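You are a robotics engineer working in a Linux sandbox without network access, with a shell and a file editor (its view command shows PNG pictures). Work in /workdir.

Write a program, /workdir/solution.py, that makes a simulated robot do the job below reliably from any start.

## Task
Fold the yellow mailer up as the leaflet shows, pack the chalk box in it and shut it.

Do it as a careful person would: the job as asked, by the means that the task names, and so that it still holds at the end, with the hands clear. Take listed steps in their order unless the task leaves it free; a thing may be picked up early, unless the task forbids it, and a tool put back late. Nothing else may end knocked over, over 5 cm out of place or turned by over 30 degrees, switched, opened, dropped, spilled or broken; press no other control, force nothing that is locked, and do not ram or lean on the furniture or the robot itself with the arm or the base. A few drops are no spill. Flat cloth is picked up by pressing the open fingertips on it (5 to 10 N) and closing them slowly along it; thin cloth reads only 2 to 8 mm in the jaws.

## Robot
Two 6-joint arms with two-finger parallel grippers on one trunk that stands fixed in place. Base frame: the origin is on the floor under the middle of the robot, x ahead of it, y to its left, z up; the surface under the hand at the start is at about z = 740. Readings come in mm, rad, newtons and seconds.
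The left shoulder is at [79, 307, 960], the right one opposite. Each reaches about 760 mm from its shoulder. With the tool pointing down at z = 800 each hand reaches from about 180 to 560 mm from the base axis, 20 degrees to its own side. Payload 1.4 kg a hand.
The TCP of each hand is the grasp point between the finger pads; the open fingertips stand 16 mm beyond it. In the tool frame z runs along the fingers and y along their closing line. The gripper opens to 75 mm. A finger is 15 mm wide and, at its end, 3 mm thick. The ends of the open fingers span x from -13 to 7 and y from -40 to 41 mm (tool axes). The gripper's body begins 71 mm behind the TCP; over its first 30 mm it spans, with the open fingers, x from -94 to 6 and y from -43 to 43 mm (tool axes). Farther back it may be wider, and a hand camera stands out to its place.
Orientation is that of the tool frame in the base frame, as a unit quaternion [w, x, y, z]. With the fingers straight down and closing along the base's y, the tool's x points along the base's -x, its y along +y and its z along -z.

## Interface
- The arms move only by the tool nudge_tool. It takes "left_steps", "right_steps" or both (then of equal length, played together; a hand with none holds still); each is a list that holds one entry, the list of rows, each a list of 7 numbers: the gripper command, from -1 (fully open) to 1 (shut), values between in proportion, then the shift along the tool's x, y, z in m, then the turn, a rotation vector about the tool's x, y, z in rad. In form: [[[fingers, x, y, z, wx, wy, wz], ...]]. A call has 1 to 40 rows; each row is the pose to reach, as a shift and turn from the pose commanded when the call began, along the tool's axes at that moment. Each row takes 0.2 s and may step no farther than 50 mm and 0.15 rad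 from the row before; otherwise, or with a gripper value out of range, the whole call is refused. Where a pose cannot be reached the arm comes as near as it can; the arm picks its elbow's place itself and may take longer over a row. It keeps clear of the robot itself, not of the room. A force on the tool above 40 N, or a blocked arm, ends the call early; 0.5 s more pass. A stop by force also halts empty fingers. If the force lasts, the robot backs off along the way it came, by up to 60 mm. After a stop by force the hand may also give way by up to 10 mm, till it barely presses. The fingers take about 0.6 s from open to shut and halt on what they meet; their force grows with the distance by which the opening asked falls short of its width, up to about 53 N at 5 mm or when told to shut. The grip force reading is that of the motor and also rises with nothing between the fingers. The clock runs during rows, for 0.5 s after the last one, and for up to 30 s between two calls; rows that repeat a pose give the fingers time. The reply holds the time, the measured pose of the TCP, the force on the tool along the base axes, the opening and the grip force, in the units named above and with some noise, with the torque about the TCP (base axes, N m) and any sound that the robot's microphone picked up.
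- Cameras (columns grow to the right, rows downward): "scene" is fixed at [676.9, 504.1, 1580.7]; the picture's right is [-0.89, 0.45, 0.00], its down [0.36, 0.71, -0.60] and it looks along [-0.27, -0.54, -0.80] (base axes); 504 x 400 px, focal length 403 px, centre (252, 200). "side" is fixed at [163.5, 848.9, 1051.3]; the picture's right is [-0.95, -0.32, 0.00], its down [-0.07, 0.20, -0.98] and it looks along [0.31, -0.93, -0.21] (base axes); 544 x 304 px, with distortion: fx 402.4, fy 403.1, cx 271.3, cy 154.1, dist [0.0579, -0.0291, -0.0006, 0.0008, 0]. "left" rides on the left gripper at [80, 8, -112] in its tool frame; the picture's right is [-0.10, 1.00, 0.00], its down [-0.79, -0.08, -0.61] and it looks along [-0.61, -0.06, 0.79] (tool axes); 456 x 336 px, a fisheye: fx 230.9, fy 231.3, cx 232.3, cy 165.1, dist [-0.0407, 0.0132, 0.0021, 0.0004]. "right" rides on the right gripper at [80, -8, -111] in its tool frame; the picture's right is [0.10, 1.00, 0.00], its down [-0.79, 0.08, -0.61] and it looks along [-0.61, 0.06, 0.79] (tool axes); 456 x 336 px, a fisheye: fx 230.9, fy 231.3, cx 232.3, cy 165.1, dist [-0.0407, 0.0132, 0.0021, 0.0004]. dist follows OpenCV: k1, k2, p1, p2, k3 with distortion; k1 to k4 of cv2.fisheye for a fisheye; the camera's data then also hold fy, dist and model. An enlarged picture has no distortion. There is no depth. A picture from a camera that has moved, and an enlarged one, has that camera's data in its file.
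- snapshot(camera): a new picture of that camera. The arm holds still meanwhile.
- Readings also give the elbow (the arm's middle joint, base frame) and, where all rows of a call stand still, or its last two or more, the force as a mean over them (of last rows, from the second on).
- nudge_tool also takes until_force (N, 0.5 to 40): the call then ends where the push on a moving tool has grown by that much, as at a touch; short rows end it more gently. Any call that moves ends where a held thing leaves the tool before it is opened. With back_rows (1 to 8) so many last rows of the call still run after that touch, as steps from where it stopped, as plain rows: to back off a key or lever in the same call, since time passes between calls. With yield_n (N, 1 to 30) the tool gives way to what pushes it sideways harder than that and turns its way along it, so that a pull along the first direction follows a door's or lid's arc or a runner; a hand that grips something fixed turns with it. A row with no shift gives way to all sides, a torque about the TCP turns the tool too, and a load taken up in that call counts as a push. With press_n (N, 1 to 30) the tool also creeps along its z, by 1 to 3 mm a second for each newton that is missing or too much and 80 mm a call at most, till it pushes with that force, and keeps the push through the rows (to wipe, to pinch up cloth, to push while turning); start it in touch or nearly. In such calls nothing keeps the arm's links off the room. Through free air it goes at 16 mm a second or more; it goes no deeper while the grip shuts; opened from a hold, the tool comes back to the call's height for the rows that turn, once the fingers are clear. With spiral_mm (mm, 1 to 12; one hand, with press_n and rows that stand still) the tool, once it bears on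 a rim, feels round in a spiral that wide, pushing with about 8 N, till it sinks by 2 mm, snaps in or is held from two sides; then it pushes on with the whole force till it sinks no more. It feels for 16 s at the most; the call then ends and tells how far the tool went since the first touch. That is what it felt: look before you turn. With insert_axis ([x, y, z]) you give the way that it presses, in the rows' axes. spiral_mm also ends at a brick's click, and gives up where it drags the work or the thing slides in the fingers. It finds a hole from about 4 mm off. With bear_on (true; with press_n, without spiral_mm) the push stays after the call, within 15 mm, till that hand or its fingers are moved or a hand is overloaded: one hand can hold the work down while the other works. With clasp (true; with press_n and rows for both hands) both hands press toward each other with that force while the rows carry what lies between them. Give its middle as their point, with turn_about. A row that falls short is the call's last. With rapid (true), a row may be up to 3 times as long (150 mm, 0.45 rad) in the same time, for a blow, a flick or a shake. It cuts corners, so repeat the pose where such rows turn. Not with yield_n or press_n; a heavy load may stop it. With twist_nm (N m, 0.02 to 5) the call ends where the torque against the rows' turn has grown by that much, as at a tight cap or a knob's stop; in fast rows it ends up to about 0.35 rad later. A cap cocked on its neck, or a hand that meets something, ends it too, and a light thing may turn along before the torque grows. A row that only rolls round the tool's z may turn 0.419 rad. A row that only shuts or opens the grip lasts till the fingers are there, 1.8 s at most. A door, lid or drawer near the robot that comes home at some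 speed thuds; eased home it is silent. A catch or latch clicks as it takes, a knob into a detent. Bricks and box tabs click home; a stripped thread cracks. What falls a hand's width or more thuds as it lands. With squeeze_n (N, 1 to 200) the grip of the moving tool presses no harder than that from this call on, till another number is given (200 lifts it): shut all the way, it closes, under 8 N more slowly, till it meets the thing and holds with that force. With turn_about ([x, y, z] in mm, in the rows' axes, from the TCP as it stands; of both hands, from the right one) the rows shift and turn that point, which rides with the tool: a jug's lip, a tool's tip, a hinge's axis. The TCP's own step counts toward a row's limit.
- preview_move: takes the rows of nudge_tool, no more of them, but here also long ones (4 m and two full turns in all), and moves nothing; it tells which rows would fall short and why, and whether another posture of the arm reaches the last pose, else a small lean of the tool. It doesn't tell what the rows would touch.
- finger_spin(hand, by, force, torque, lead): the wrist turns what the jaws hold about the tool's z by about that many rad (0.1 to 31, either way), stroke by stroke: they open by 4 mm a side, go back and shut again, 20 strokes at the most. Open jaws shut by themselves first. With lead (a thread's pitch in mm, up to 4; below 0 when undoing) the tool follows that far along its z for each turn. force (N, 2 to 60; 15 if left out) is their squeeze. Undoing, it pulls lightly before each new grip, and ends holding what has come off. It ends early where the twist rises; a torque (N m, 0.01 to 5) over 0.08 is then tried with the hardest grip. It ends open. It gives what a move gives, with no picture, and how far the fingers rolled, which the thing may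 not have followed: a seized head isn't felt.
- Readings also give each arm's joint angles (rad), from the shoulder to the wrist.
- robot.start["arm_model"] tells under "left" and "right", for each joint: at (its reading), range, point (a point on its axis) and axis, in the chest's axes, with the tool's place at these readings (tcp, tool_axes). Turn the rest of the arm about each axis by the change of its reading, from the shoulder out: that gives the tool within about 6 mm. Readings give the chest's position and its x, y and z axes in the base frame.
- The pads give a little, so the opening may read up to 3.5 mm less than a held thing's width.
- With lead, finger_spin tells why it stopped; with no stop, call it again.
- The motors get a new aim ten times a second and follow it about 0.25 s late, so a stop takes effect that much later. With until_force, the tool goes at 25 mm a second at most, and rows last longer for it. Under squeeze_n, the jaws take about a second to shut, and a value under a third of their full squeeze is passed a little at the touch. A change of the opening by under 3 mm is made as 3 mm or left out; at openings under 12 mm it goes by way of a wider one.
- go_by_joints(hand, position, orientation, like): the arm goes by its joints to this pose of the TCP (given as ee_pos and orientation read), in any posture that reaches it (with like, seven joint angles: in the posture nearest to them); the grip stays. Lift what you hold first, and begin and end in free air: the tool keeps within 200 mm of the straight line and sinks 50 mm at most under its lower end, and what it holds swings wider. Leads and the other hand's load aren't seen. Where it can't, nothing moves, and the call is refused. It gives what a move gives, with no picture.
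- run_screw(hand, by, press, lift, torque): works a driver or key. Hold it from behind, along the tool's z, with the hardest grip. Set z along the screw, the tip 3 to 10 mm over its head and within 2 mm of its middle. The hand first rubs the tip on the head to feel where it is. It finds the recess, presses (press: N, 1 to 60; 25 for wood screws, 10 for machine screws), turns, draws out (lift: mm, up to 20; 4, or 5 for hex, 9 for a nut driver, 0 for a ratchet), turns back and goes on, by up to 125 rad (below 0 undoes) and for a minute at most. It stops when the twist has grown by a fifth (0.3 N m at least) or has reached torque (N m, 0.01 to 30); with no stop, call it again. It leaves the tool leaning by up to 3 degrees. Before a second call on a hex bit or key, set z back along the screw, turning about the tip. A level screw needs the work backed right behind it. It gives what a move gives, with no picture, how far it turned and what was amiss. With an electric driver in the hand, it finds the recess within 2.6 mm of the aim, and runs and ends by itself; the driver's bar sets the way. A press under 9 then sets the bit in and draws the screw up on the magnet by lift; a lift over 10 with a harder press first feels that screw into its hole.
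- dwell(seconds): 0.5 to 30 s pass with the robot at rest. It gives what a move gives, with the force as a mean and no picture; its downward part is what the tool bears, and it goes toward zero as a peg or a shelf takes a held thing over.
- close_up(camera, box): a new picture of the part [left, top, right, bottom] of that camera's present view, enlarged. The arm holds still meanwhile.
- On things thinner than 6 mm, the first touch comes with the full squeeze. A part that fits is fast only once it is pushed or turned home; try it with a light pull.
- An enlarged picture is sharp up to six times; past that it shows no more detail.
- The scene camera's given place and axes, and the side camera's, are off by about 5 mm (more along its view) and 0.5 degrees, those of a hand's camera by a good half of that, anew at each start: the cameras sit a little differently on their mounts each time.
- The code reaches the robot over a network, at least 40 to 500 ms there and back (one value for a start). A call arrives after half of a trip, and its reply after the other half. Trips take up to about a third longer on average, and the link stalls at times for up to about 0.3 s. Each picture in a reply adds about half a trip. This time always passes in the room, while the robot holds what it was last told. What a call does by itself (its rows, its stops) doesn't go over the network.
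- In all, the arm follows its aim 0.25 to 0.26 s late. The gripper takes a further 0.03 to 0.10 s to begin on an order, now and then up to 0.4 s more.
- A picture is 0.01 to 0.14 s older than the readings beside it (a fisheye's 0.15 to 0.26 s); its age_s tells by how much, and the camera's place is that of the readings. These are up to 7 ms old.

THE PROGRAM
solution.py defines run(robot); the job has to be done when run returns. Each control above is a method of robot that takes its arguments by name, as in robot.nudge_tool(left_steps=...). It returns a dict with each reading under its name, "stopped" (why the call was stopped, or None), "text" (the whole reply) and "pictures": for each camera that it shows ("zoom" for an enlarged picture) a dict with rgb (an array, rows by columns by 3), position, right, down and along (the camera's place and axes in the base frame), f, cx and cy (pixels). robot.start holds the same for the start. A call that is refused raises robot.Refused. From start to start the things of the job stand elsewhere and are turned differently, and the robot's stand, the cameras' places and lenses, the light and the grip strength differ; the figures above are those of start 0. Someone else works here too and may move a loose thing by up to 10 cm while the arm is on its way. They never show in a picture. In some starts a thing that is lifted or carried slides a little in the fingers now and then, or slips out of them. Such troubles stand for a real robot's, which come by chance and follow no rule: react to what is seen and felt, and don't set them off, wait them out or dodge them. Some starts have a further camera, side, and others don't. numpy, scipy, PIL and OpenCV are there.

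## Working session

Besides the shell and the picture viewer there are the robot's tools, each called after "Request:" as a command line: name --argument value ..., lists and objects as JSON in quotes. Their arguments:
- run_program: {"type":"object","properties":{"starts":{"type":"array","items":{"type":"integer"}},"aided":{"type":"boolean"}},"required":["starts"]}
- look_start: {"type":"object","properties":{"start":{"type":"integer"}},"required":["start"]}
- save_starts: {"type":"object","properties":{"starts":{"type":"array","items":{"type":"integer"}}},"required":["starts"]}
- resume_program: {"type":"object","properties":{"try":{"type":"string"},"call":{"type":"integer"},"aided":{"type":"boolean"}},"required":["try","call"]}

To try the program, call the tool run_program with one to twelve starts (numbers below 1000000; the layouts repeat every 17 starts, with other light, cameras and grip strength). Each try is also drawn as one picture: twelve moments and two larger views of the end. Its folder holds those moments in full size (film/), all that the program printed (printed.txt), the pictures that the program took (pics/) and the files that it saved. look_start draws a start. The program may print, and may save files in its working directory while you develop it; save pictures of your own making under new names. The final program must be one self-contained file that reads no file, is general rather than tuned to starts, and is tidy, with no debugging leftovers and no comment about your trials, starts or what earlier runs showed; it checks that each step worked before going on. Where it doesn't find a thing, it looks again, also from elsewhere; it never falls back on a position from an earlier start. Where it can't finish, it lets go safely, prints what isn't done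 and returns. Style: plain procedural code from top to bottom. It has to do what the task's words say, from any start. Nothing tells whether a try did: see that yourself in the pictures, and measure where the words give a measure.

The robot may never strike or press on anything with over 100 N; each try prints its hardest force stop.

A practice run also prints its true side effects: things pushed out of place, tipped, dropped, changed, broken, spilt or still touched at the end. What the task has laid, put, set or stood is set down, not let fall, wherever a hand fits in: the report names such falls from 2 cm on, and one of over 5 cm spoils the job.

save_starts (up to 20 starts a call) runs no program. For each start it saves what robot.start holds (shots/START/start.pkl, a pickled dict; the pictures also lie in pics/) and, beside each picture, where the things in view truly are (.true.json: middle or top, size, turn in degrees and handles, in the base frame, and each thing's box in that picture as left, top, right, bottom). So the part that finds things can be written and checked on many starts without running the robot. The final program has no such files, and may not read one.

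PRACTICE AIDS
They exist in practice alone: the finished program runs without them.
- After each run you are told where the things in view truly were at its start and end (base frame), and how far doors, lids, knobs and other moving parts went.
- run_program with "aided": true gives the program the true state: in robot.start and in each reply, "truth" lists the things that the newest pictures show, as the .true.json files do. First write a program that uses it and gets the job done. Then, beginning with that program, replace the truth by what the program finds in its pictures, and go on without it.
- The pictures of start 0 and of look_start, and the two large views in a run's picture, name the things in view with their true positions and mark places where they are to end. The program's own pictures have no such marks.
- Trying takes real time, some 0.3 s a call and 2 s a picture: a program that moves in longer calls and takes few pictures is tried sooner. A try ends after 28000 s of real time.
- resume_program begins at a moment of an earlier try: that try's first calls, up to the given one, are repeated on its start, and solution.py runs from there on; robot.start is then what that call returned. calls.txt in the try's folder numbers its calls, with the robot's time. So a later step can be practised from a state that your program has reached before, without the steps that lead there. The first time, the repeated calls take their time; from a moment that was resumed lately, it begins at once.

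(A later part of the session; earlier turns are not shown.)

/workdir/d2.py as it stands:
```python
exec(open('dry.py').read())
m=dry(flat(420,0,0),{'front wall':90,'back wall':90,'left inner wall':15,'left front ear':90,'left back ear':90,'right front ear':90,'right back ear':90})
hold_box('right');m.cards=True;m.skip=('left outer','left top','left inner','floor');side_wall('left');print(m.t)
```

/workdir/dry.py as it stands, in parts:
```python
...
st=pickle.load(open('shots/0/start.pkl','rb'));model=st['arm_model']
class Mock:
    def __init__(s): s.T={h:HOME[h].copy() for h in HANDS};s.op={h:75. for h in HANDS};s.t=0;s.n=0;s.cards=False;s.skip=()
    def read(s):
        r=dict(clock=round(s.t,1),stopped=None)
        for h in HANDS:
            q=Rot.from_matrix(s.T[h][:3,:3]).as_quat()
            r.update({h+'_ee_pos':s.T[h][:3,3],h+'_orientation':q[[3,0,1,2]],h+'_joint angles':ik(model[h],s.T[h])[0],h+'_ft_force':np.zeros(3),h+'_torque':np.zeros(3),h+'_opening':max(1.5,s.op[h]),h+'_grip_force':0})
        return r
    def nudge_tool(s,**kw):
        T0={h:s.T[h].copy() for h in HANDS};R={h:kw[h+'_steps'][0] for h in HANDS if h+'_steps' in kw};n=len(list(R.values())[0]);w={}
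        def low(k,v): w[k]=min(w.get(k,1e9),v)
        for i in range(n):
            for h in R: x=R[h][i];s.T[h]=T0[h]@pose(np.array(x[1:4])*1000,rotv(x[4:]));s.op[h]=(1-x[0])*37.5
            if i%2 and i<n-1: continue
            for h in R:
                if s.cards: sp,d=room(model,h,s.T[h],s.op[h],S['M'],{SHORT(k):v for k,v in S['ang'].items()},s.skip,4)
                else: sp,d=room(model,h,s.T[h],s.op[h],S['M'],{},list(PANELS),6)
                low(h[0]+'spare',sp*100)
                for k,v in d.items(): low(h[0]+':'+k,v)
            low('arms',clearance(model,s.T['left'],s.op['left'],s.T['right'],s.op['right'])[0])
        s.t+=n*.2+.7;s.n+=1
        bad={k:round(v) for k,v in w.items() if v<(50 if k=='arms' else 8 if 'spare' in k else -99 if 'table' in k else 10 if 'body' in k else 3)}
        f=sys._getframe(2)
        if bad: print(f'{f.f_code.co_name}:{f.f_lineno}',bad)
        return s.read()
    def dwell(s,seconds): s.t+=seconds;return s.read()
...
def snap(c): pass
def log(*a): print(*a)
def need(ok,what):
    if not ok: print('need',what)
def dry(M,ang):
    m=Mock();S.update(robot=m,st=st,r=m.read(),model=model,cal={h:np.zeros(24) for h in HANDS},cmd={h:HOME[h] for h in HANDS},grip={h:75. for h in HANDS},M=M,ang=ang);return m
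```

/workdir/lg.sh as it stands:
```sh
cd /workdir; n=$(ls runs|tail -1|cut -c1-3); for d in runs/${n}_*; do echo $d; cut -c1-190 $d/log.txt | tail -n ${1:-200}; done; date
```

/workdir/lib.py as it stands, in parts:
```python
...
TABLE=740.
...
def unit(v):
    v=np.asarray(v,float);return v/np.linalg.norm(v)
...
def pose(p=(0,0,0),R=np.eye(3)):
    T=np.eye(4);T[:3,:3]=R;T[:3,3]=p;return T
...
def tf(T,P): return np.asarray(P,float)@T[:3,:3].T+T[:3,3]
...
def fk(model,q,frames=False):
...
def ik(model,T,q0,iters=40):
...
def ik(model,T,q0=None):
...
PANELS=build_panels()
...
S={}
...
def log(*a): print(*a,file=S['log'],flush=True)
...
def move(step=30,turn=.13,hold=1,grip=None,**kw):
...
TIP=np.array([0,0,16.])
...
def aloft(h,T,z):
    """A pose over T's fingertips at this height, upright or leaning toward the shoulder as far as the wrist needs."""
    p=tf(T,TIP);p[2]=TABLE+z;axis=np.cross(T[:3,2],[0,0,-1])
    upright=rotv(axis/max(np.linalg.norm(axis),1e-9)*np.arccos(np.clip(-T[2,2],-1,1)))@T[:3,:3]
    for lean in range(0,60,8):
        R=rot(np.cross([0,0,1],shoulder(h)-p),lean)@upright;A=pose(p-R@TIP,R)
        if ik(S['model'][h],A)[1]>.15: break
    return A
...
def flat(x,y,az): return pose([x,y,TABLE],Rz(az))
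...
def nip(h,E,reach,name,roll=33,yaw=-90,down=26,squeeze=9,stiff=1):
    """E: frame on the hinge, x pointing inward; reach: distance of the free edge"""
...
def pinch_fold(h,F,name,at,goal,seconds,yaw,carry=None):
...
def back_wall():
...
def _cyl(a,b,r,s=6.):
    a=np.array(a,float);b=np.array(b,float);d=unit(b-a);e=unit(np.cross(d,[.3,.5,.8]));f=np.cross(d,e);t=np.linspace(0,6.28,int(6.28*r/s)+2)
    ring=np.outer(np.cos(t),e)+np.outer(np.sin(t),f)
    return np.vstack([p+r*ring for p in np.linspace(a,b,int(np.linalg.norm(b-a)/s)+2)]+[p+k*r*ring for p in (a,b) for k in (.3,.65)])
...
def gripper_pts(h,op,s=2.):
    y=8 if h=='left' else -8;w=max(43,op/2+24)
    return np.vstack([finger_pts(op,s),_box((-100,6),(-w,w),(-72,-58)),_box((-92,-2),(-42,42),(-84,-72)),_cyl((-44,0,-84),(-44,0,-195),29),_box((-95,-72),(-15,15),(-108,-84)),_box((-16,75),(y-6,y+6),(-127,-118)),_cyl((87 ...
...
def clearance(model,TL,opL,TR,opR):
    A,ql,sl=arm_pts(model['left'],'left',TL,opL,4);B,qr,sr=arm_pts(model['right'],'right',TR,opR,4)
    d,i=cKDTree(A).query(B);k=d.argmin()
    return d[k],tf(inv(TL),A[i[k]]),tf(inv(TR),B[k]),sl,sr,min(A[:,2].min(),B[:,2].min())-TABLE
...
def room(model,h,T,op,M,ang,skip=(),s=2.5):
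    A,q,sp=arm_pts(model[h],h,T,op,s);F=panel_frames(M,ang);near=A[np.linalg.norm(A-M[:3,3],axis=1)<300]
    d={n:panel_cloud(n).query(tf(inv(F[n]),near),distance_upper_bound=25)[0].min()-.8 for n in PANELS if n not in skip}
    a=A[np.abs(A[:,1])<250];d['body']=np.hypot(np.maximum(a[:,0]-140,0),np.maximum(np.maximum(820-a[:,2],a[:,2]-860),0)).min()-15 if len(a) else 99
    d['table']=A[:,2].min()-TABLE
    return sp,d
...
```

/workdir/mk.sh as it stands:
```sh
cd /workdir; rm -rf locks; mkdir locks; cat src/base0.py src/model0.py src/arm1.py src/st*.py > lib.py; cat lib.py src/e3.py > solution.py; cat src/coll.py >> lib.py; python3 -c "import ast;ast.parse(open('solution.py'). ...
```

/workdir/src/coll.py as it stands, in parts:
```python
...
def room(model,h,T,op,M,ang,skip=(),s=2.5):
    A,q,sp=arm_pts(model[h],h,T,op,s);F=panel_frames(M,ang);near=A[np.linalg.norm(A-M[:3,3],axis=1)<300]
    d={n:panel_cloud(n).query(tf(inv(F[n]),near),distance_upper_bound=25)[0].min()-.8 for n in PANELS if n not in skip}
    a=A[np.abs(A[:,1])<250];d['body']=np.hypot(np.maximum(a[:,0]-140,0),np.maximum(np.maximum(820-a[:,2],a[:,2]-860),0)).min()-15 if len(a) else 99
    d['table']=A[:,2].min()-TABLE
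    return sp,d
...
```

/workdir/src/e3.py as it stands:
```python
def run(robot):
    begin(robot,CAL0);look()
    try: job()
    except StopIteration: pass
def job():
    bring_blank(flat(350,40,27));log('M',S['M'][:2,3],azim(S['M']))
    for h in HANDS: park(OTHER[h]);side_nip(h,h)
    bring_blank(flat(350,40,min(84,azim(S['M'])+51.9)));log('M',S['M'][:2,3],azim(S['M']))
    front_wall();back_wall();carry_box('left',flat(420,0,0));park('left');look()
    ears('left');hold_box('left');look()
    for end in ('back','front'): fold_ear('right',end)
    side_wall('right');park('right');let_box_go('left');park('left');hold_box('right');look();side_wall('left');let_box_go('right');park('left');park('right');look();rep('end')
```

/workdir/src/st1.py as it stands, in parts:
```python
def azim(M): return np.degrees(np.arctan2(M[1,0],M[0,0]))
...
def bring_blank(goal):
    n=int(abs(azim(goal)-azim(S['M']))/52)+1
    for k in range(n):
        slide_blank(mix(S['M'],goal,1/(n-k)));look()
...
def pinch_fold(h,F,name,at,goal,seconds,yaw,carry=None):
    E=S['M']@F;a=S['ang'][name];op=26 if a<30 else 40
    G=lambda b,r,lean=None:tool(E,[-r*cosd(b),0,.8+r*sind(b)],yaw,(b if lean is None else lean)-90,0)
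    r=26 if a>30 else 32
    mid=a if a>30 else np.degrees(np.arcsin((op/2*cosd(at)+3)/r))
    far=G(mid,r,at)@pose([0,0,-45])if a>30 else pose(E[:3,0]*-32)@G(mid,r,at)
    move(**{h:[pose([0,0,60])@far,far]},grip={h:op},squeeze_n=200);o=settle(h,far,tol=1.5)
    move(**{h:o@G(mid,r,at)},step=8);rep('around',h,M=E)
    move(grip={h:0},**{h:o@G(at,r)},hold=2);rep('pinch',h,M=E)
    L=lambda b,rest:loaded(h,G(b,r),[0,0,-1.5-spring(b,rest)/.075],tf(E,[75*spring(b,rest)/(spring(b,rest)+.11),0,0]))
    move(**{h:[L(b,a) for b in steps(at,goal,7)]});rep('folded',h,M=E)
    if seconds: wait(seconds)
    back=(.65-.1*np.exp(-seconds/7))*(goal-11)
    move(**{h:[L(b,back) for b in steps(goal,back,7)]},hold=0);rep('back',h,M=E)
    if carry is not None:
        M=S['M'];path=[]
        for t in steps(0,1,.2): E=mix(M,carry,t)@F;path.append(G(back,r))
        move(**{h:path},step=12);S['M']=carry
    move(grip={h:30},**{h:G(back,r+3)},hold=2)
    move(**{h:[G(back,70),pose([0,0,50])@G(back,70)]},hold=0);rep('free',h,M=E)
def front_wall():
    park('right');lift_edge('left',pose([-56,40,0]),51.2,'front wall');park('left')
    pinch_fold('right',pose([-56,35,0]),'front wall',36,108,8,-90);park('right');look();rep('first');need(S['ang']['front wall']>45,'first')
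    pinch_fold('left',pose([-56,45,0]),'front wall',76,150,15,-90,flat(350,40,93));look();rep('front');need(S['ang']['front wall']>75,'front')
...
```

```bash
cd /workdir; sed -i 's/near=A\[np.linalg.norm(A-M\[:3,3\],axis=1)<300\]/near=np.vstack([A[:1],A[np.linalg.norm(A-M[:3,3],axis=1)<300]])/' src/coll.py; sh mk.sh; python3 d2.py; head -32 runs/028_start0/log.txt | cut -c1-150; head -12 runs/024_start0/log.txt | cut -c1-170;  grep -n "^M" runs/02[4-8]_start0/log.txt
```

```text
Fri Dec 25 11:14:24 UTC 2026
side_wall:435 {'l:left front ear': 0}
side_wall:440 {'l:left front ear': 0}
side_wall:440 {'l:left front ear': 1}
side_wall:441 {'l:left front ear': -1}
side_wall:442 {'l:left front ear': 0}
side_wall:443 {'l:left front ear': 0}
35.1
resumed /workdir/runs/027_start0/hist.pkl
34.4 down | L[-19.4   0.4   2.2] p-1 F[0 1 0] my0.0 op73.7 g0 | 
36.3 touch | L[-17.9  -0.5   0.4] p-2 F[2 2 8] my0.2 op73.7 g0 | 
37.7 seat | L[-18.1  -0.9   0.5] p-2 F[ 0  0 10] my-0.2 op68.3 g4 | 
39.6 press | L[-16.7  -0.4  -2.1] p-2 F[-2 -1 28] my-0.2 op68.3 g4 | 
45.4 shut | L[-16.8  -0.8  -1.9] p-2 F[ 0  0 26] my-0.4 op67.5 g10 | 
47.9 roll | L[-10.4   0.6   7.3] p17 F[-5 -1 28] my-0.9 op65.9 g8 | fw=26
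49.5 roll | L[-3.7  2.8 10.2] p30 F[-5  2 28] my-0.5 op63.2 g6 | fw=44
53.1 held | L[-3.5  2.7 10.2] p30 F[-4  1 28] my-0.4 op63.2 g6 | 
58.3 nipped | fw=21
66.2 around | R[-29.4   0.7  14.9] p-54 F[-1  0  2] my-0.0 op25.9 g0 | 
67.5 pinch | R[-24.3  -1.   22. ] p-55 F[-1 -1  0] my-0.1 op1.6 g52 | bw=1 fw=33 | M[ 4.2 -1.9] 0 t1
71.2 folded | R[12.8 -0.2 33.6] p17 F[0 0 8] my-0.0 op1.6 g53 | bw=-0 fw=106 | M[ 2.6 -2. ] 0 t0
82.4 back | R[-15.7   0.5  30.2] p-30 F[-2  1  6] my0.1 op1.6 g52 | fw=59 | M[ 2.5 -2.4] 0 t0
85.1 free | R[-36.    1.3 109.1] p-30 F[ 1 -1 -3] my-0.0 op30.5 g0 |  | M[ 2.5 -2.4] 0 t0
87.1 first | 
93.4 around | L[-15.    0.9  25. ] p-14 F[0 0 1] my0.0 op40.5 g0 | 
94.7 pinch | L[-4.6  1.1 28.2] p-15 F[-1 -1 -1] my-0.1 op1.4 g52 | fw=75
98.2 folded | L[23.8 -0.2 12.7] p59 F[ 2  2 11] my-0.3 op1.6 g53 | fw=148 lfe=-10 rfe=-9
116.4 back | L[ 0.3 -0.1 27.1] p-1 F[3 4 2] my0.1 op1.4 g53 | fw=89
121.1 free | L[  0.5   0.5 117.7] p-2 F[ 5  5 -2] my0.0 op30.5 g0 |  | M[ 2.  -0.1] -1 t0
121.1 front | 
M [350.  42.] 92.29929980752098
126.0 down | L[-14.5  -0.    2.4] p-1 F[ 0 -1  1] my0.1 op73.7 g0 | 
127.5 touch | L[-14.8   0.1   1.8] p-1 F[ 0  1 10] my0.1 op73.7 g0 | 
128.9 seat | L[-14.5   0.4   1.8] p-1 F[ 0  0 10] my0.0 op68.3 g3 | 
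130.4 press | L[-15.3   0.2   0.7] p-1 F[ 1 -1 29] my-0.0 op68.3 g3 | 
136.2 shut | L[-15.2   0.1   0.6] p-1 F[ 0  0 29] my-0.3 op67.2 g10 | 
138.5 roll | L[-9.1  0.1 11. ] p17 F[-5 -2 27] my-0.8 op65.1 g6 | flap=27
139.8 roll | L[-3.4  0.2 15.7] p28 F[-5 -2 29] my-0.5 op62.1 g10 | flap=44
143.4 held | L[-3.3  0.1 15.8] p28 F[-4 -1 28] my-0.4 op62.1 g9 | 
148.0 nipped | flap=21
instance 0 1798193366.0207577
5.3 over | L[ 83.9 115.7  14.2] lag[-1.8  0.3 -2.2] op0 g36 | R[ -80.8 -117.4   12.5] lag[-1.1  1.4 -0.5] op0 g40 | 
6.8 press | L[ 83.8 116.2   2.5] lag[ -1.9  -0.2 -12.4] op0 g37 | R[ -80.7 -116.8   -0.8] lag[-1.5  0.8 -9.3] op0 g40 | 
10.2 slid | L[88.6 89.4  2.7] lag[ -6.9  25.4 -12.2] op0 g36 | R[ -96.1 -116.7   -0.2] lag[13.6  1.  -9.5] op0 g40 |  | M[24.8 60.1] 18 t0
11.8 slid | L[ 87.2 106.5   2.9] lag[-12.   34.4 -12.2] op0 g36 | R[ -77.4 -115.4   -0.1] lag[ 9.2  0.3 -9.7] op0 g40 |  | M[28.7 70.7] 23 t0
M [365.7  39.8] 40.58691167122882
22.3 touch | L[-18.6  -2.    1.9] lag[  0.4   1.6 -12. ] op74 g0 | 
23.8 seat | L[-18.1  -2.2   1.7] lag[ -0.    1.7 -11.7] op66 g2 | 
25.4 press | L[-17.3  -2.3   0.1] lag[ -0.9   2.2 -47.2] op66 g1 | 
STOP stopped in row 1 (left hand): the force on the tool passed its limit at 40 N (the readings are from after the stop); the commanded pose is now the measured one
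28.7 shut | L[-12.4   0.8   4.2] lag[0. 0. 0.] op42 g0 | 
STOP stopped in row 4 (left hand): the force on the tool passed its limit at 40 N (the readings are from after the stop); the commanded pose is now the measured one
runs/024_start0/log.txt:6:M [365.7  39.8] 40.58691167122882
runs/027_start0/log.txt:4:M [349.7  44.3] 80.11340114644524
runs/027_start0/log.txt:35:M [355.2  94.1] 74.7278816622587
runs/028_start0/log.txt:23:M [350.  42.] 92.29929980752098
```

```bash
cd /workdir; sed -i "s/bring_blank(flat(350,40,min(84,azim(S\['M'\])+51.9)))/bring_blank(flat(350,40,85))/; s/bring_blank(flat(350,40,27))/bring_blank(flat(350,40,20))/" src/e3.py; sh mk.sh
```

```text
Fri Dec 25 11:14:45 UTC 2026
```

Request:
run_program --starts '[0]' --aided true

```text
start 0: the program ran to its end; ended at 149 s after 73 calls; force stops 0; side effects: none; picture: runs/034_start0/film.png
truly, at the start (base frame, mm): yellow mailer middle [360.0, -37.0, 741.0], turned -73.0 degrees; chalk box middle [449.0, -312.0, 752.0], turned -96.0 degrees; yellow mailer inside top [363.0, -36.0, 742.0], turned -73.0 degrees; yellow mailer right front ear middle [318.0, -173.0, 741.0], turned to -0.0 degrees (shut 90.0, open 0.0); bed knob middle [284.0, 565.0, 753.0], turned 90.0 degrees; yellow mailer right inner wall middle [413.0, -207.0, 741.0], turned to 0.0 degrees (shut 90.0, open 0.0); yellow mailer right wall top middle [404.0, -180.0, 741.0], turned to 0.0 degrees (shut 90.0, open 0.0); yellow mailer right outer wall middle [396.0, -153.0, 741.0], turned to 0.0 degrees (shut 90.0, open 0.0); bed knob middle [324.0, 615.0, 753.0], turned 90.0 degrees; yellow mailer front wall middle [282.0, -61.0, 741.0], turned to 0.0 degrees (shut 90.0, open 0.0); tennis ball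 middle [537.0, 387.0, 773.0], turned 82.0 degrees; yellow mailer right back ear middle [471.0, -125.0, 741.0], turned to 0.0 degrees (shut 90.0, open 0.0); crown board middle [474.0, 575.0, 744.0], turned -89.0 degrees; shelf divider middle [314.0, 690.0, 767.0], turned -85.0 degrees; yellow mailer back wall middle [438.0, -12.0, 741.0], turned to -0.0 degrees (shut 90.0, open 0.0); yellow mailer left inner wall middle [307.0, 133.0, 741.0], turned to 0.0 degrees (shut 90.0, open 0.0)
truly, at the end (base frame, mm): yellow mailer middle [348.0, 45.0, 741.0], turned -15.0 degrees; chalk box middle [449.0, -312.0, 752.0], turned -96.0 degrees; yellow mailer inside top [349.0, 49.0, 742.0], turned -15.0 degrees; yellow mailer left lid wing middle [288.0, 232.0, 741.0], turned to 0.4 degrees (shut 90.0, open 0.0); yellow mailer tuck flap middle [410.0, 277.0, 741.0], turned to 0.6 degrees (shut 90.0, open 0.0); yellow mailer lid middle [390.0, 202.0, 741.0], turned to -0.0 degrees (shut 90.0, open 0.0); yellow mailer left back ear middle [255.0, 153.0, 741.0], turned to 0.3 degrees (shut 90.0, open 0.0); tennis ball middle [537.0, 387.0, 773.0], turned 82.0 degrees; yellow mailer back wall middle [369.0, 124.0, 741.0], turned to -0.0 degrees (shut 90.0, open 0.0); bed knob middle [284.0, 565.0, 753.0], turned 90.0 degrees; yellow mailer right lid wing middle [494.0, 176.0, 741.0], turned to 0.2 degrees (shut 90.0, open 0.0); yellow mailer left inner wall middle [178.0, 91.0, 752.0], turned to 25.4 degrees (shut 90.0, open 0.0); yellow mailer left outer wall middle [230.0, 77.0, 741.0], turned to 0.1 degrees (shut 90.0, open 0.0); yellow mailer left wall top middle [203.0, 84.0, 741.0], turned to 0.2 degrees (shut 90.0, open 0.0); bed knob middle [324.0, 615.0, 753.0], turned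 90.0 degrees; crown board middle [474.0, 575.0, 744.0], turned -89.0 degrees
truly, parts that move: yellow mailer right front ear turns from 90 (shut) to 0 (open) degrees: -0 at the start, -0.1 to 0.1 on the way, 0.1 at the end; yellow mailer right inner wall turns from 90 (shut) to 0 (open) degrees: 0 at the start, -0.5 to 50.7 on the way, 23 at the end; yellow mailer right wall top turns from 90 (shut) to 0 (open) degrees: 0 at the start, -0.7 to 11.9 on the way, -0.2 at the end; yellow mailer right outer wall turns from 90 (shut) to 0 (open) degrees: 0 at the start, -0.2 to 0 on the way, 0 at the end; yellow mailer front wall turns from 90 (shut) to 0 (open) degrees: 0 at the start, 0 to 43.1 on the way, 21.5 at the end; yellow mailer right back ear turns from 90 (shut) to 0 (open) degrees: 0 at the start, 0 to 0.3 on the way, 0.3 at the end; yellow mailer back wall turns from 90 (shut) to 0 (open) degrees: -0 at the start, -0 to -0 on the way, -0 at the end; yellow mailer left inner wall turns from 90 (shut) to 0 (open) degrees: 0 at the start, -0.6 to 52 on the way, 25.4 at the end
```

```bash
cd /workdir; sh lg.sh | grep -v -E "^[0-9.]+ (down|touch|seat|press|shut|around|free|back) \|"
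```

```text
runs/034_start0
8.8 slid | L[ 51.1 135.9   3.4] p2 F[ 0 -4  8] my0.0 op0.0 g39 | R[ -47.4 -138.2   -0.1] p-3 F[-3 -2  5] my0.1 op0.0 g40 |  | M[14.6 66.4] 2 t0
M [353.7  31.2] 19.141129410703243
29.3 roll | L[-14.   -3.5  17.2] p25 F[-3  0 24] my-0.3 op60.8 g7 | liw=22 lwt=12
31.1 roll | L[-12.5  -5.1  26.3] p43 F[-12  -3  23] my-0.1 op54.0 g8 | liw=52 lwt=0
34.8 held | L[-10.1  -3.7  25. ] p43 F[-6  0 22] my0.1 op54.0 g8 | 
STOP stopped in row 5 (left hand): the held thing left the tool; the commanded pose is now the measured one
39.2 nipped | liw=26
60.1 roll | R[-13.7  -2.9  13.9] p25 F[-5 -2 21] my-0.2 op58.9 g9 | riw=20 rwt=12
62.4 roll | R[-9.4 -1.3 22. ] p42 F[-9  1 21] my0.1 op55.1 g6 | riw=50 rwt=2
66.0 held | R[-8.8 -1.2 21.5] p42 F[-8  1 20] my0.1 op55.1 g6 | 
STOP stopped in row 6 (right hand): the held thing left the tool; the commanded pose is now the measured one
71.0 nipped | riw=23 rwt=-0
79.5 slid | L[ 88.9 121.2   3.4] p8 F[ 4 -4  7] my-0.1 op0.0 g38 | R[ -87.8 -125.8   -0.2] p-8 F[-4  2  6] my0.2 op0.0 g38 |  | M[0.4 3.7] 28 t0
89.0 slid | L[139.8  56.2   3.5] p10 F[ 3 -3  9] my-0.1 op0.0 g38 | R[-97.8 -46.3  -0.3] p-9 F[-2  5  6] my0.0 op0.0 g39 |  | M[-1.8  4.9] 28 t0
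M [347.4  44. ] 74.89981194097317
110.4 roll | L[-17.1  -2.   14.1] p18 F[-4  0 29] my-0.9 op65.6 g7 | fw=26
111.9 roll | L[-13.2  -0.1  20.3] p32 F[-7  0 28] my-0.5 op62.9 g6 | fw=43
115.5 held | L[-13.1  -0.6  19.5] p32 F[-6 -1 29] my-0.5 op62.9 g7 | 
120.0 nipped | fw=22
NOTE right ["w 13 (row 13: the arm would meet the robot's body; short by 20.0 mm and 0.0 rad)"]
NOTE right ["row 1 (row 1: the arm would meet the robot's body; short by 28.0 mm and 0.0 rad)"]
NOTE right ["row 1 (row 1: the arm would meet the robot's body; short by 24.0 mm and 0.0 rad)"]
NOTE right ["row 1 (row 1: the arm would meet the robot's body; short by 8.0 mm and 0.0 rad)"]
NOTE right ["row 1 (row 1: the arm would meet the robot's body; short by 30.0 mm and 0.0 rad)"]
129.8 pinch | R[-60.9  -0.4  53.9] p-54 F[-1  0  1] my0.0 op0.0 g41 | 
NOTE right ["w 1 (row 1: the arm would meet the robot's body; short by 26.0 mm and 0.105 rad)"]
131.0 folded | R[-60.5   0.3  53.5] p-54 F[0 0 1] my-0.0 op0.0 g41 | 
148.7 first | 
FAILED first
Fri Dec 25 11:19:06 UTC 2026
```

```bash
cd /workdir; cat lay.py | head -40; python3 lay.py | cut -c1-200; cat body.py | head -30
```

```text
import json,glob,pickle
exec(open('lib.py').read())
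for s in range(17):
    T={}
    for f in glob.glob(f'shots/{s}/pics/*.true.json'):
        d=json.load(open(f));d=d['things'] if isinstance(d,dict) else d
        for t in d: T[t['name']]=t
    M=truth_mailer(list(T.values()));az=np.degrees(np.arctan2(M[1,0],M[0,0]))
    st=pickle.load(open(f'shots/{s}/start.pkl','rb'))
    o=[(n,[int(x) for x in t['centre'][:2]]) for n,t in T.items() if not n.startswith('yellow') and n!='chalk box' and 'centre' in t]
    print(s,M[:2,3].round(),round(az),'chalk',T['chalk box']['centre'][:2],T['chalk box']['yaw'],'side' in st['pictures'],[(n[:9],c) for n,c in o if c[1]<560])
0 [360. -37.] 17 chalk [449.0, -312.0] -96.0 True [('tennis ba', [537, 387])]
1 [265. 226.] -27 chalk [259.0, -53.0] 126.0 True []
2 [349. 116.] -14 chalk [375.0, -218.0] -179.0 True []
3 [247.  77.] -1 chalk [404.0, -200.0] 35.0 True []
4 [339. 160.] 26 chalk [338.0, -98.0] 33.0 True []
5 [456. 195.] 30 chalk [515.0, -186.0] 64.0 True []
6 [389. 146.] 24 chalk [444.0, -188.0] 1.0 True []
7 [344. 147.] 15 chalk [578.0, -76.0] -13.0 True []
8 [304. 116.] 6 chalk [415.0, -145.0] -44.0 True []
9 [311.  85.] 4 chalk [305.0, -177.0] -25.0 True []
10 [362. 154.] 39 chalk [484.0, -80.0] -121.0 True [('tennis ba', [487, 478])]
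11 [333. 106.] -31 chalk [355.0, -111.0] 172.0 True []
12 [325. 185.] 35 chalk [387.0, -152.0] 139.0 True []
13 [278. 150.] 8 chalk [292.0, -92.0] 59.0 True []
14 [439. 271.] -21 chalk [644.0, -101.0] 151.0 True []
15 [295.  62.] 26 chalk [242.0, -260.0] 35.0 True []
16 [341. 119.] -21 chalk [399.0, -85.0] -126.0 True []
exec(open('lib.py').read())
st=pickle.load(open('shots/0/start.pkl','rb'));model=st['arm_model']
P=pickle.load(open('runs/026_start0/probe.pkl','rb'))
bad=np.array(["body" in r['text'] for T,r in P]);ok=np.array(['every row' in r['text'] for T,r in P]);print(bad.sum(),ok.sum())
A=[arm_pts(model['left'],'left',T,37,6)[0] for T,r in P];A=[a[(a[:,0]<260)&(a[:,1]<230)] for a in A]
res=[]
for X in range(60,160,10):
  for z0,z1 in((700,860),(700,880),(700,900),(820,880),(840,880),(840,900),(860,900),(820,860)):
    d=np.array([np.hypot(np.maximum(a[:,0]-X,0),np.maximum(np.maximum(z0-a[:,2],a[:,2]-z1),0)).min() if len(a) else 200 for a in A])
    for m in range(5,70,5): res.append((((d<m)&ok).sum()+((d>=m)&bad).sum(),X,z0,z1,m))
print(sorted(res)[:12])
H=pickle.load(open('runs/024_start0/hist.pkl','rb'))
for t in (6.8,10.2,11.8):
    r=pickle.loads(H[t])['r0'];print(r['left_ft_force'],r['right_ft_force'])
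```

```bash
cd /workdir; cat tab.py | head -50; python3 tab.py 2>&1 | cut -c1-200 | head -30
```

```text
import json,glob,pickle
for s in range(17):
    T={}
    for f in glob.glob(f'shots/{s}/pics/*.true.json'):
        for t in json.load(open(f))['things']: T[t['name']]=t
    d=pickle.load(open(f'shots/{s}/start.pkl','rb'))
    m=T['yellow mailer'];c=T.get('chalk box')
    print(s,m['centre'],m['size'],m['yaw'],'| chalk',c and (c['centre'],c['size'],c['yaw']),'| ball',T.get('tennis ball',{}).get('centre'),list(d['pictures']),d['left_ee_pos'],d['right_ee_pos'],d['chest position'])
names=set()
for f in glob.glob(f'shots/*/pics/*.true.json'):
    for t in json.load(open(f))['things']: names.add(t['name'])
print(sorted(names))
0 [360.0, -37.0, 741.0] [191.0, 112.0, 2.0] -73.0 | chalk ([449.0, -312.0, 752.0], [100.0, 52.0, 24.0], -96.0) | ball [537.0, 387.0, 773.0] ['scene', 'right', 'left', 'side'] [297.5, 403.7, 949.5] [32
1 [265.0, 226.0, 741.0] [191.0, 112.0, 2.0] -117.0 | chalk ([259.0, -53.0, 752.0], [100.0, 52.0, 24.0], 126.0) | ball None ['scene', 'right', 'left', 'side'] [336.2, 351.1, 950.6] [269.1, 30.6, 950.8]
2 [349.0, 116.0, 741.0] [191.0, 112.0, 2.0] -104.0 | chalk ([375.0, -218.0, 752.0], [100.0, 52.0, 24.0], -179.0) | ball None ['scene', 'right', 'left', 'side'] [304.0, 137.9, 985.5] [307.7, -131.4, 98
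3 [247.0, 77.0, 741.0] [191.0, 112.0, 2.0] -91.0 | chalk ([404.0, -200.0, 752.0], [100.0, 52.0, 24.0], 35.0) | ball None ['scene', 'right', 'left', 'side'] [305.0, 136.6, 1000.3] [265.1, -455.8, 1001.
4 [339.0, 160.0, 741.0] [191.0, 112.0, 2.0] -64.0 | chalk ([338.0, -98.0, 752.0], [100.0, 52.0, 24.0], 33.0) | ball None ['scene', 'right', 'left', 'side'] [280.4, 277.6, 1013.5] [268.7, -56.5, 1002.0
5 [456.0, 195.0, 741.0] [191.0, 112.0, 2.0] -60.0 | chalk ([515.0, -186.0, 752.0], [100.0, 52.0, 24.0], 64.0) | ball None ['scene', 'right', 'left', 'side'] [315.8, 236.8, 951.5] [367.5, -463.2, 951.3
6 [389.0, 146.0, 741.0] [191.0, 112.0, 2.0] -66.0 | chalk ([444.0, -188.0, 752.0], [100.0, 52.0, 24.0], 1.0) | ball None ['scene', 'right', 'left', 'side'] [291.8, 161.4, 1021.3] [284.8, -430.6, 1016.
7 [344.0, 147.0, 741.0] [191.0, 112.0, 2.0] -75.0 | chalk ([578.0, -76.0, 752.0], [100.0, 52.0, 24.0], -13.0) | ball None ['scene', 'right', 'left', 'side'] [297.8, 255.5, 996.5] [369.3, -459.5, 950.1
8 [304.0, 116.0, 741.0] [191.0, 112.0, 2.0] -84.0 | chalk ([415.0, -145.0, 752.0], [100.0, 52.0, 24.0], -44.0) | ball None ['scene', 'right', 'left', 'side'] [345.2, 256.4, 950.7] [313.5, -113.0, 951.
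9 [311.0, 85.0, 741.0] [191.0, 112.0, 2.0] -86.0 | chalk ([305.0, -177.0, 752.0], [100.0, 52.0, 24.0], -25.0) | ball None ['scene', 'right', 'left', 'side'] [356.0, 169.0, 950.6] [308.6, -126.1, 951.3
10 [362.0, 154.0, 741.0] [191.0, 112.0, 2.0] -51.0 | chalk ([484.0, -80.0, 752.0], [100.0, 52.0, 24.0], -121.0) | ball [487.0, 478.0, 773.0] ['scene', 'right', 'left', 'side'] [303.1, 256.9, 976.9] [2
11 [333.0, 106.0, 741.0] [191.0, 112.0, 2.0] -121.0 | chalk ([355.0, -111.0, 752.0], [100.0, 52.0, 24.0], 172.0) | ball None ['scene', 'right', 'left', 'side'] [376.6, 200.1, 951.6] [282.3, -430.2, 97
12 [325.0, 185.0, 741.0] [191.0, 112.0, 2.0] -55.0 | chalk ([387.0, -152.0, 752.0], [100.0, 52.0, 24.0], 139.0) | ball None ['scene', 'right', 'left', 'side'] [284.2, 272.9, 998.9] [301.5, -400.1, 972
13 [278.0, 150.0, 741.0] [191.0, 112.0, 2.0] -81.0 | chalk ([292.0, -92.0, 753.0], [100.0, 52.0, 24.0], 59.0) | ball None ['scene', 'right', 'left', 'side'] [304.8, 251.3, 994.8] [301.1, -394.6, 948.7
14 [439.0, 271.0, 741.0] [191.0, 112.0, 2.0] -111.0 | chalk ([644.0, -101.0, 752.0], [100.0, 52.0, 24.0], 151.0) | ball None ['scene', 'right', 'left', 'side'] [357.3, 342.0, 950.8] [302.6, -384.4, 94
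15 [295.0, 62.0, 741.0] [191.0, 112.0, 2.0] -64.0 | chalk ([242.0, -260.0, 752.0], [100.0, 52.0, 24.0], 35.0) | ball None ['scene', 'right', 'left', 'side'] [317.4, 105.1, 951.8] [294.6, -156.9, 1011.
16 [341.0, 119.0, 741.0] [191.0, 112.0, 2.0] -111.0 | chalk ([399.0, -85.0, 753.0], [100.0, 52.0, 24.0], -126.0) | ball None ['scene', 'right', 'left', 'side'] [320.8, 230.2, 951.0] [289.5, -423.2, 10
['bed knob', 'chalk box', 'crown board', 'shelf divider', 'tennis ball', 'yellow mailer', 'yellow mailer back wall', 'yellow mailer front wall', 'yellow mailer inside', 'yellow mailer left back ear', 
```

View /workdir/pics/top_a.png

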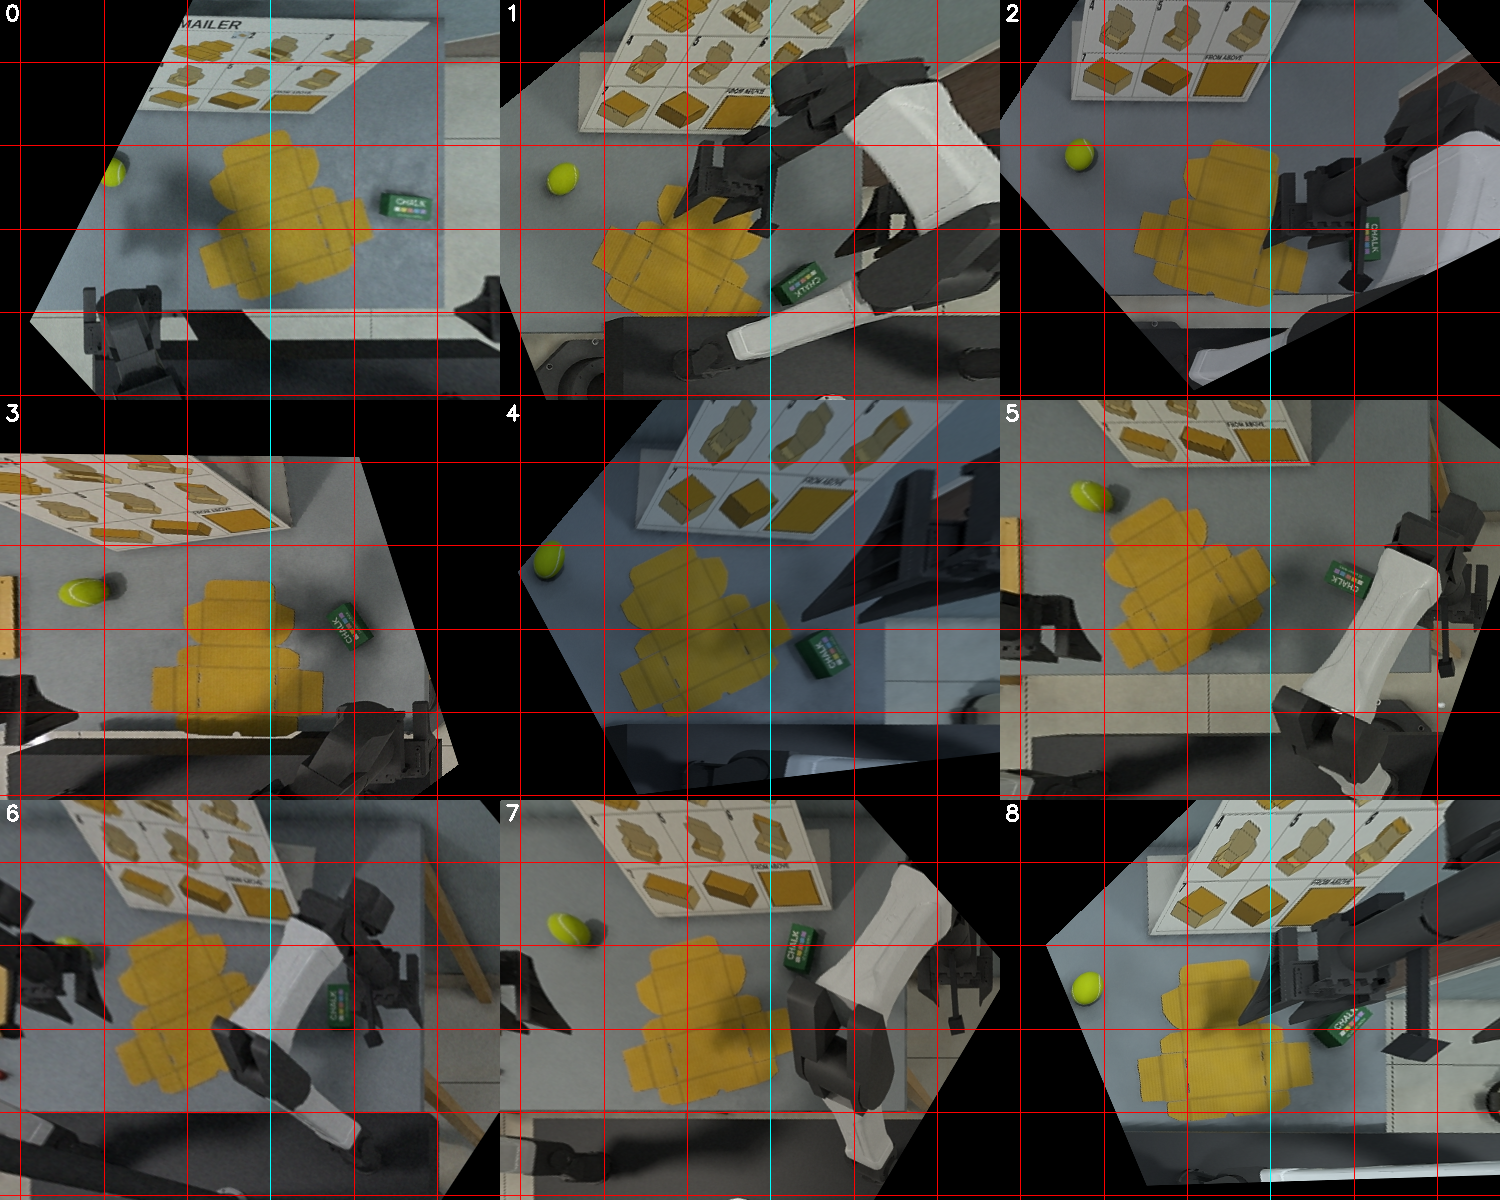

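View /workdir/pics/top_b.png

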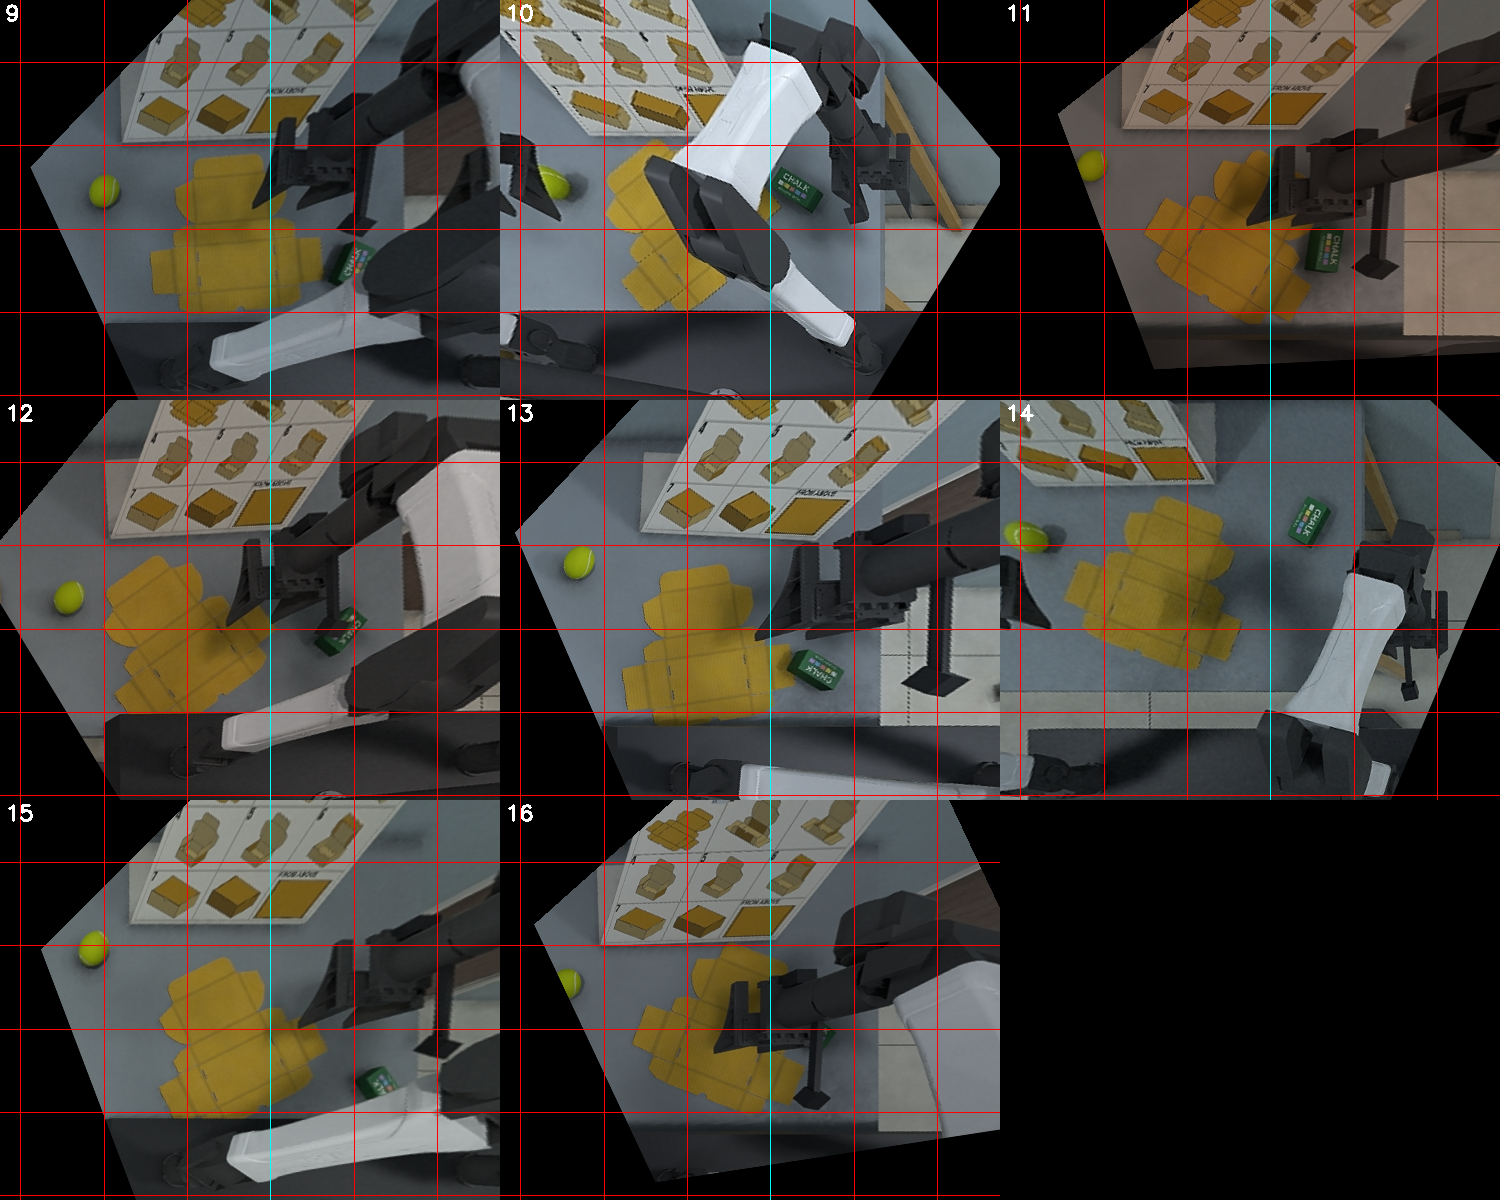

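```bash
cd /workdir
python3 - <<'E'
s=open('/workdir/dry.py').read()
s=s.replace("class Mock:","""GP={}
def cloud(h,T,op):
    k=(h,int(op/8))
    if k not in GP: P=gripper_pts(h,op,5);GP[k]=P[::3]
    q,sp=ik(model[h],T);_,ax,pt=fk(model[h],q,True);W=tf(T,[-44,0,-166.4]);o=unit(pt[4]-W)
    return np.vstack([tf(T,GP[k]),_cyl(W+o*20,W+o*80,31,14),_cyl(pt[3]-ax[3]*35,pt[3]+ax[3]*35,32,14),_cyl(pt[3],W+o*50,25,14)]),sp
def body(A):
    a=A[np.abs(A[:,1])<250];return np.hypot(np.maximum(a[:,0]-140,0),np.maximum(np.maximum(820-a[:,2],a[:,2]-860),0)).min()-15 if len(a) else 99
WORST={}
class Mock:""")
s=s.replace("""                else: sp,d=room(model,h,s.T[h],s.op[h],S['M'],{},list(PANELS),6)
""","""                else: s.A[h],sp=cloud(h,s.T[h],s.op[h]);d=dict(body=body(s.A[h]),far=(600-s.A[h][:,0]+(s.A[h][:,2]-TABLE)*.3).min())
""")
s=s.replace("""            low('arms',clearance(model,s.T['left'],s.op['left'],s.T['right'],s.op['right'])[0])
""","""            if not s.cards and len(s.A)==2: low('arms',cKDTree(s.A['left']).query(s.A['right'],distance_upper_bound=80)[0].min())
""")
s=s.replace("s.skip=()","s.skip=();s.A={};s.quiet=False")
s=s.replace("        if bad: print(","        for k,v in w.items(): WORST[k]=min(WORST.get(k,(1e9,)),(v,f'{f.f_code.co_name}:{f.f_lineno}'))\n        if bad and not s.quiet: print(")
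s=s.replace("def log(*a): print(*a)","def log(*a): pass\ndef worst():\n    o=' '.join(f'{k}={v:.0f}@{w}' for k,(v,w) in WORST.items() if v<(55 if k=='arms' else 15 if 'spare' in k else 25));WORST.clear();return o")
s=s.replace("    if not ok: print('need',what)","    pass")
open('/workdir/dry.py','w').write(s)
s=open('/workdir/lib.py').read()
E
cat > d2.py <<'E'
exec(open('dry.py').read())
for xc,yc in ((365,40),(410,40),(365,0)):
  for az in (78,90,102):
    print(xc,yc,az)
    for v in (35,-25):
        m=dry(flat(xc,yc,az),{'front wall':21});m.quiet=True
        pinch_fold('right',pose([-56,v,0]),'front wall',36,108,8,-90);a=worst()
        m=dry(flat(xc,yc,az),{'front wall':59});m.quiet=True
        pinch_fold('left',pose([-56,v,0]),'front wall',76,150,15,-90);print('   v',v,a,'|',worst())
    m=dry(flat(xc,yc,az),{});m.quiet=True;nip('left',S['M']@pose([-56,-25,0]),51.2,'front wall');print('   nip',worst())
    m=dry(flat(xc,yc,az),{'tuck flap':21});m.quiet=True;back_wall();print('   back',worst())
E
time python3 d2.py
```

```text
365 40 78
   v 35  | lspare=0@pinch_fold:347
   v -25 rspare=9@pinch_fold:351 | lspare=-215@pinch_fold:347
   nip 
   back lspare=-14@back_wall:377 arms=30@back_wall:390
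365 40 90
   v 35  | lspare=-21@pinch_fold:347
   v -25 rspare=5@pinch_fold:351 | lspare=-222@pinch_fold:347
   nip 
   back arms=35@back_wall:390
365 40 102
   v 35  | lspare=-203@pinch_fold:347
   v -25 rspare=1@pinch_fold:351 | lspare=-230@pinch_fold:347
   nip 
   back arms=47@back_wall:390
410 40 78
   v 35 rspare=9@pinch_fold:351 | lspare=-205@pinch_fold:347
   v -25 rspare=-217@pinch_fold:351 | lspare=-239@pinch_fold:347
   nip lspare=-204@nip:321
   back lspare=-210@back_wall:377 l:far=4@back_wall:377 arms=26@back_wall:390
410 40 90
   v 35  | lspare=-214@pinch_fold:347
   v -25 rspare=-222@pinch_fold:351 | lspare=-250@pinch_fold:347
   nip lspare=-208@nip:321
   back arms=32@back_wall:390
410 40 102
   v 35  | lspare=-229@pinch_fold:347
   v -25 rspare=-225@pinch_fold:351 r:far=14@pinch_fold:347 | lspare=-256@pinch_fold:347
   nip lspare=-209@nip:321
   back arms=36@back_wall:390
365 0 78
   v 35  | lspare=-203@pinch_fold:347
   v -25  | lspare=-244@pinch_fold:347
   nip lspare=-205@nip:321
   back lspare=7@back_wall:377 arms=30@back_wall:390
365 0 90
   v 35  | lspare=-223@pinch_fold:347
   v -25  | lspare=-253@pinch_fold:347
   nip lspare=-207@nip:321
   back arms=45@back_wall:390
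365 0 102
   v 35  | lspare=-234@pinch_fold:347
   v -25  | lspare=-258@pinch_fold:347
   nip lspare=-207@nip:321
   back arms=47@back_wall:390
real	1m10.482s
user	1m1.686s
sys	0m0.611s
```

```bash
cd /workdir; awk '$2>85 && $2<100' runs/034_start0/calls.txt; python3 - <<'E'
s=open('/workdir/src/e3.py').read()
a=s.index("    bring_blank(flat(350,40,20))");b=s.index("    front_wall()")
s=s[:a]+"    bring_blank(flat(352,50,94));log('M',S['M'][:2,3],azim(S['M']))\n"+s[b:]
open('/workdir/src/e3.py','w').write(s)
s=open('/workdir/src/st1.py').read()
s=s.replace("move(**{h:[pose([0,0,60])@far,far]},grip={h:op},squeeze_n=200)","move(**{h:[aloft(h,far,tf(far,TIP)[2]-TABLE+50),far]},grip={h:op},squeeze_n=200)")
s=s.replace("move(**{h:[G(back,70),pose([0,0,50])@G(back,70)]},hold=0)","move(**{h:[G(back,70),aloft(h,G(back,70),110)]},hold=0)")
open('/workdir/src/st1.py','w').write(s)
E
sh mk.sh
```

```text
43 85.5 s nudge_tool
44 89.0 s nudge_tool
45 90.7 s nudge_tool
46 90.8 s snapshot
47 93.0 s nudge_tool
48 95.8 s nudge_tool
49 97.1 s nudge_tool
50 98.9 s nudge_tool
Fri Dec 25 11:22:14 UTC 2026
```

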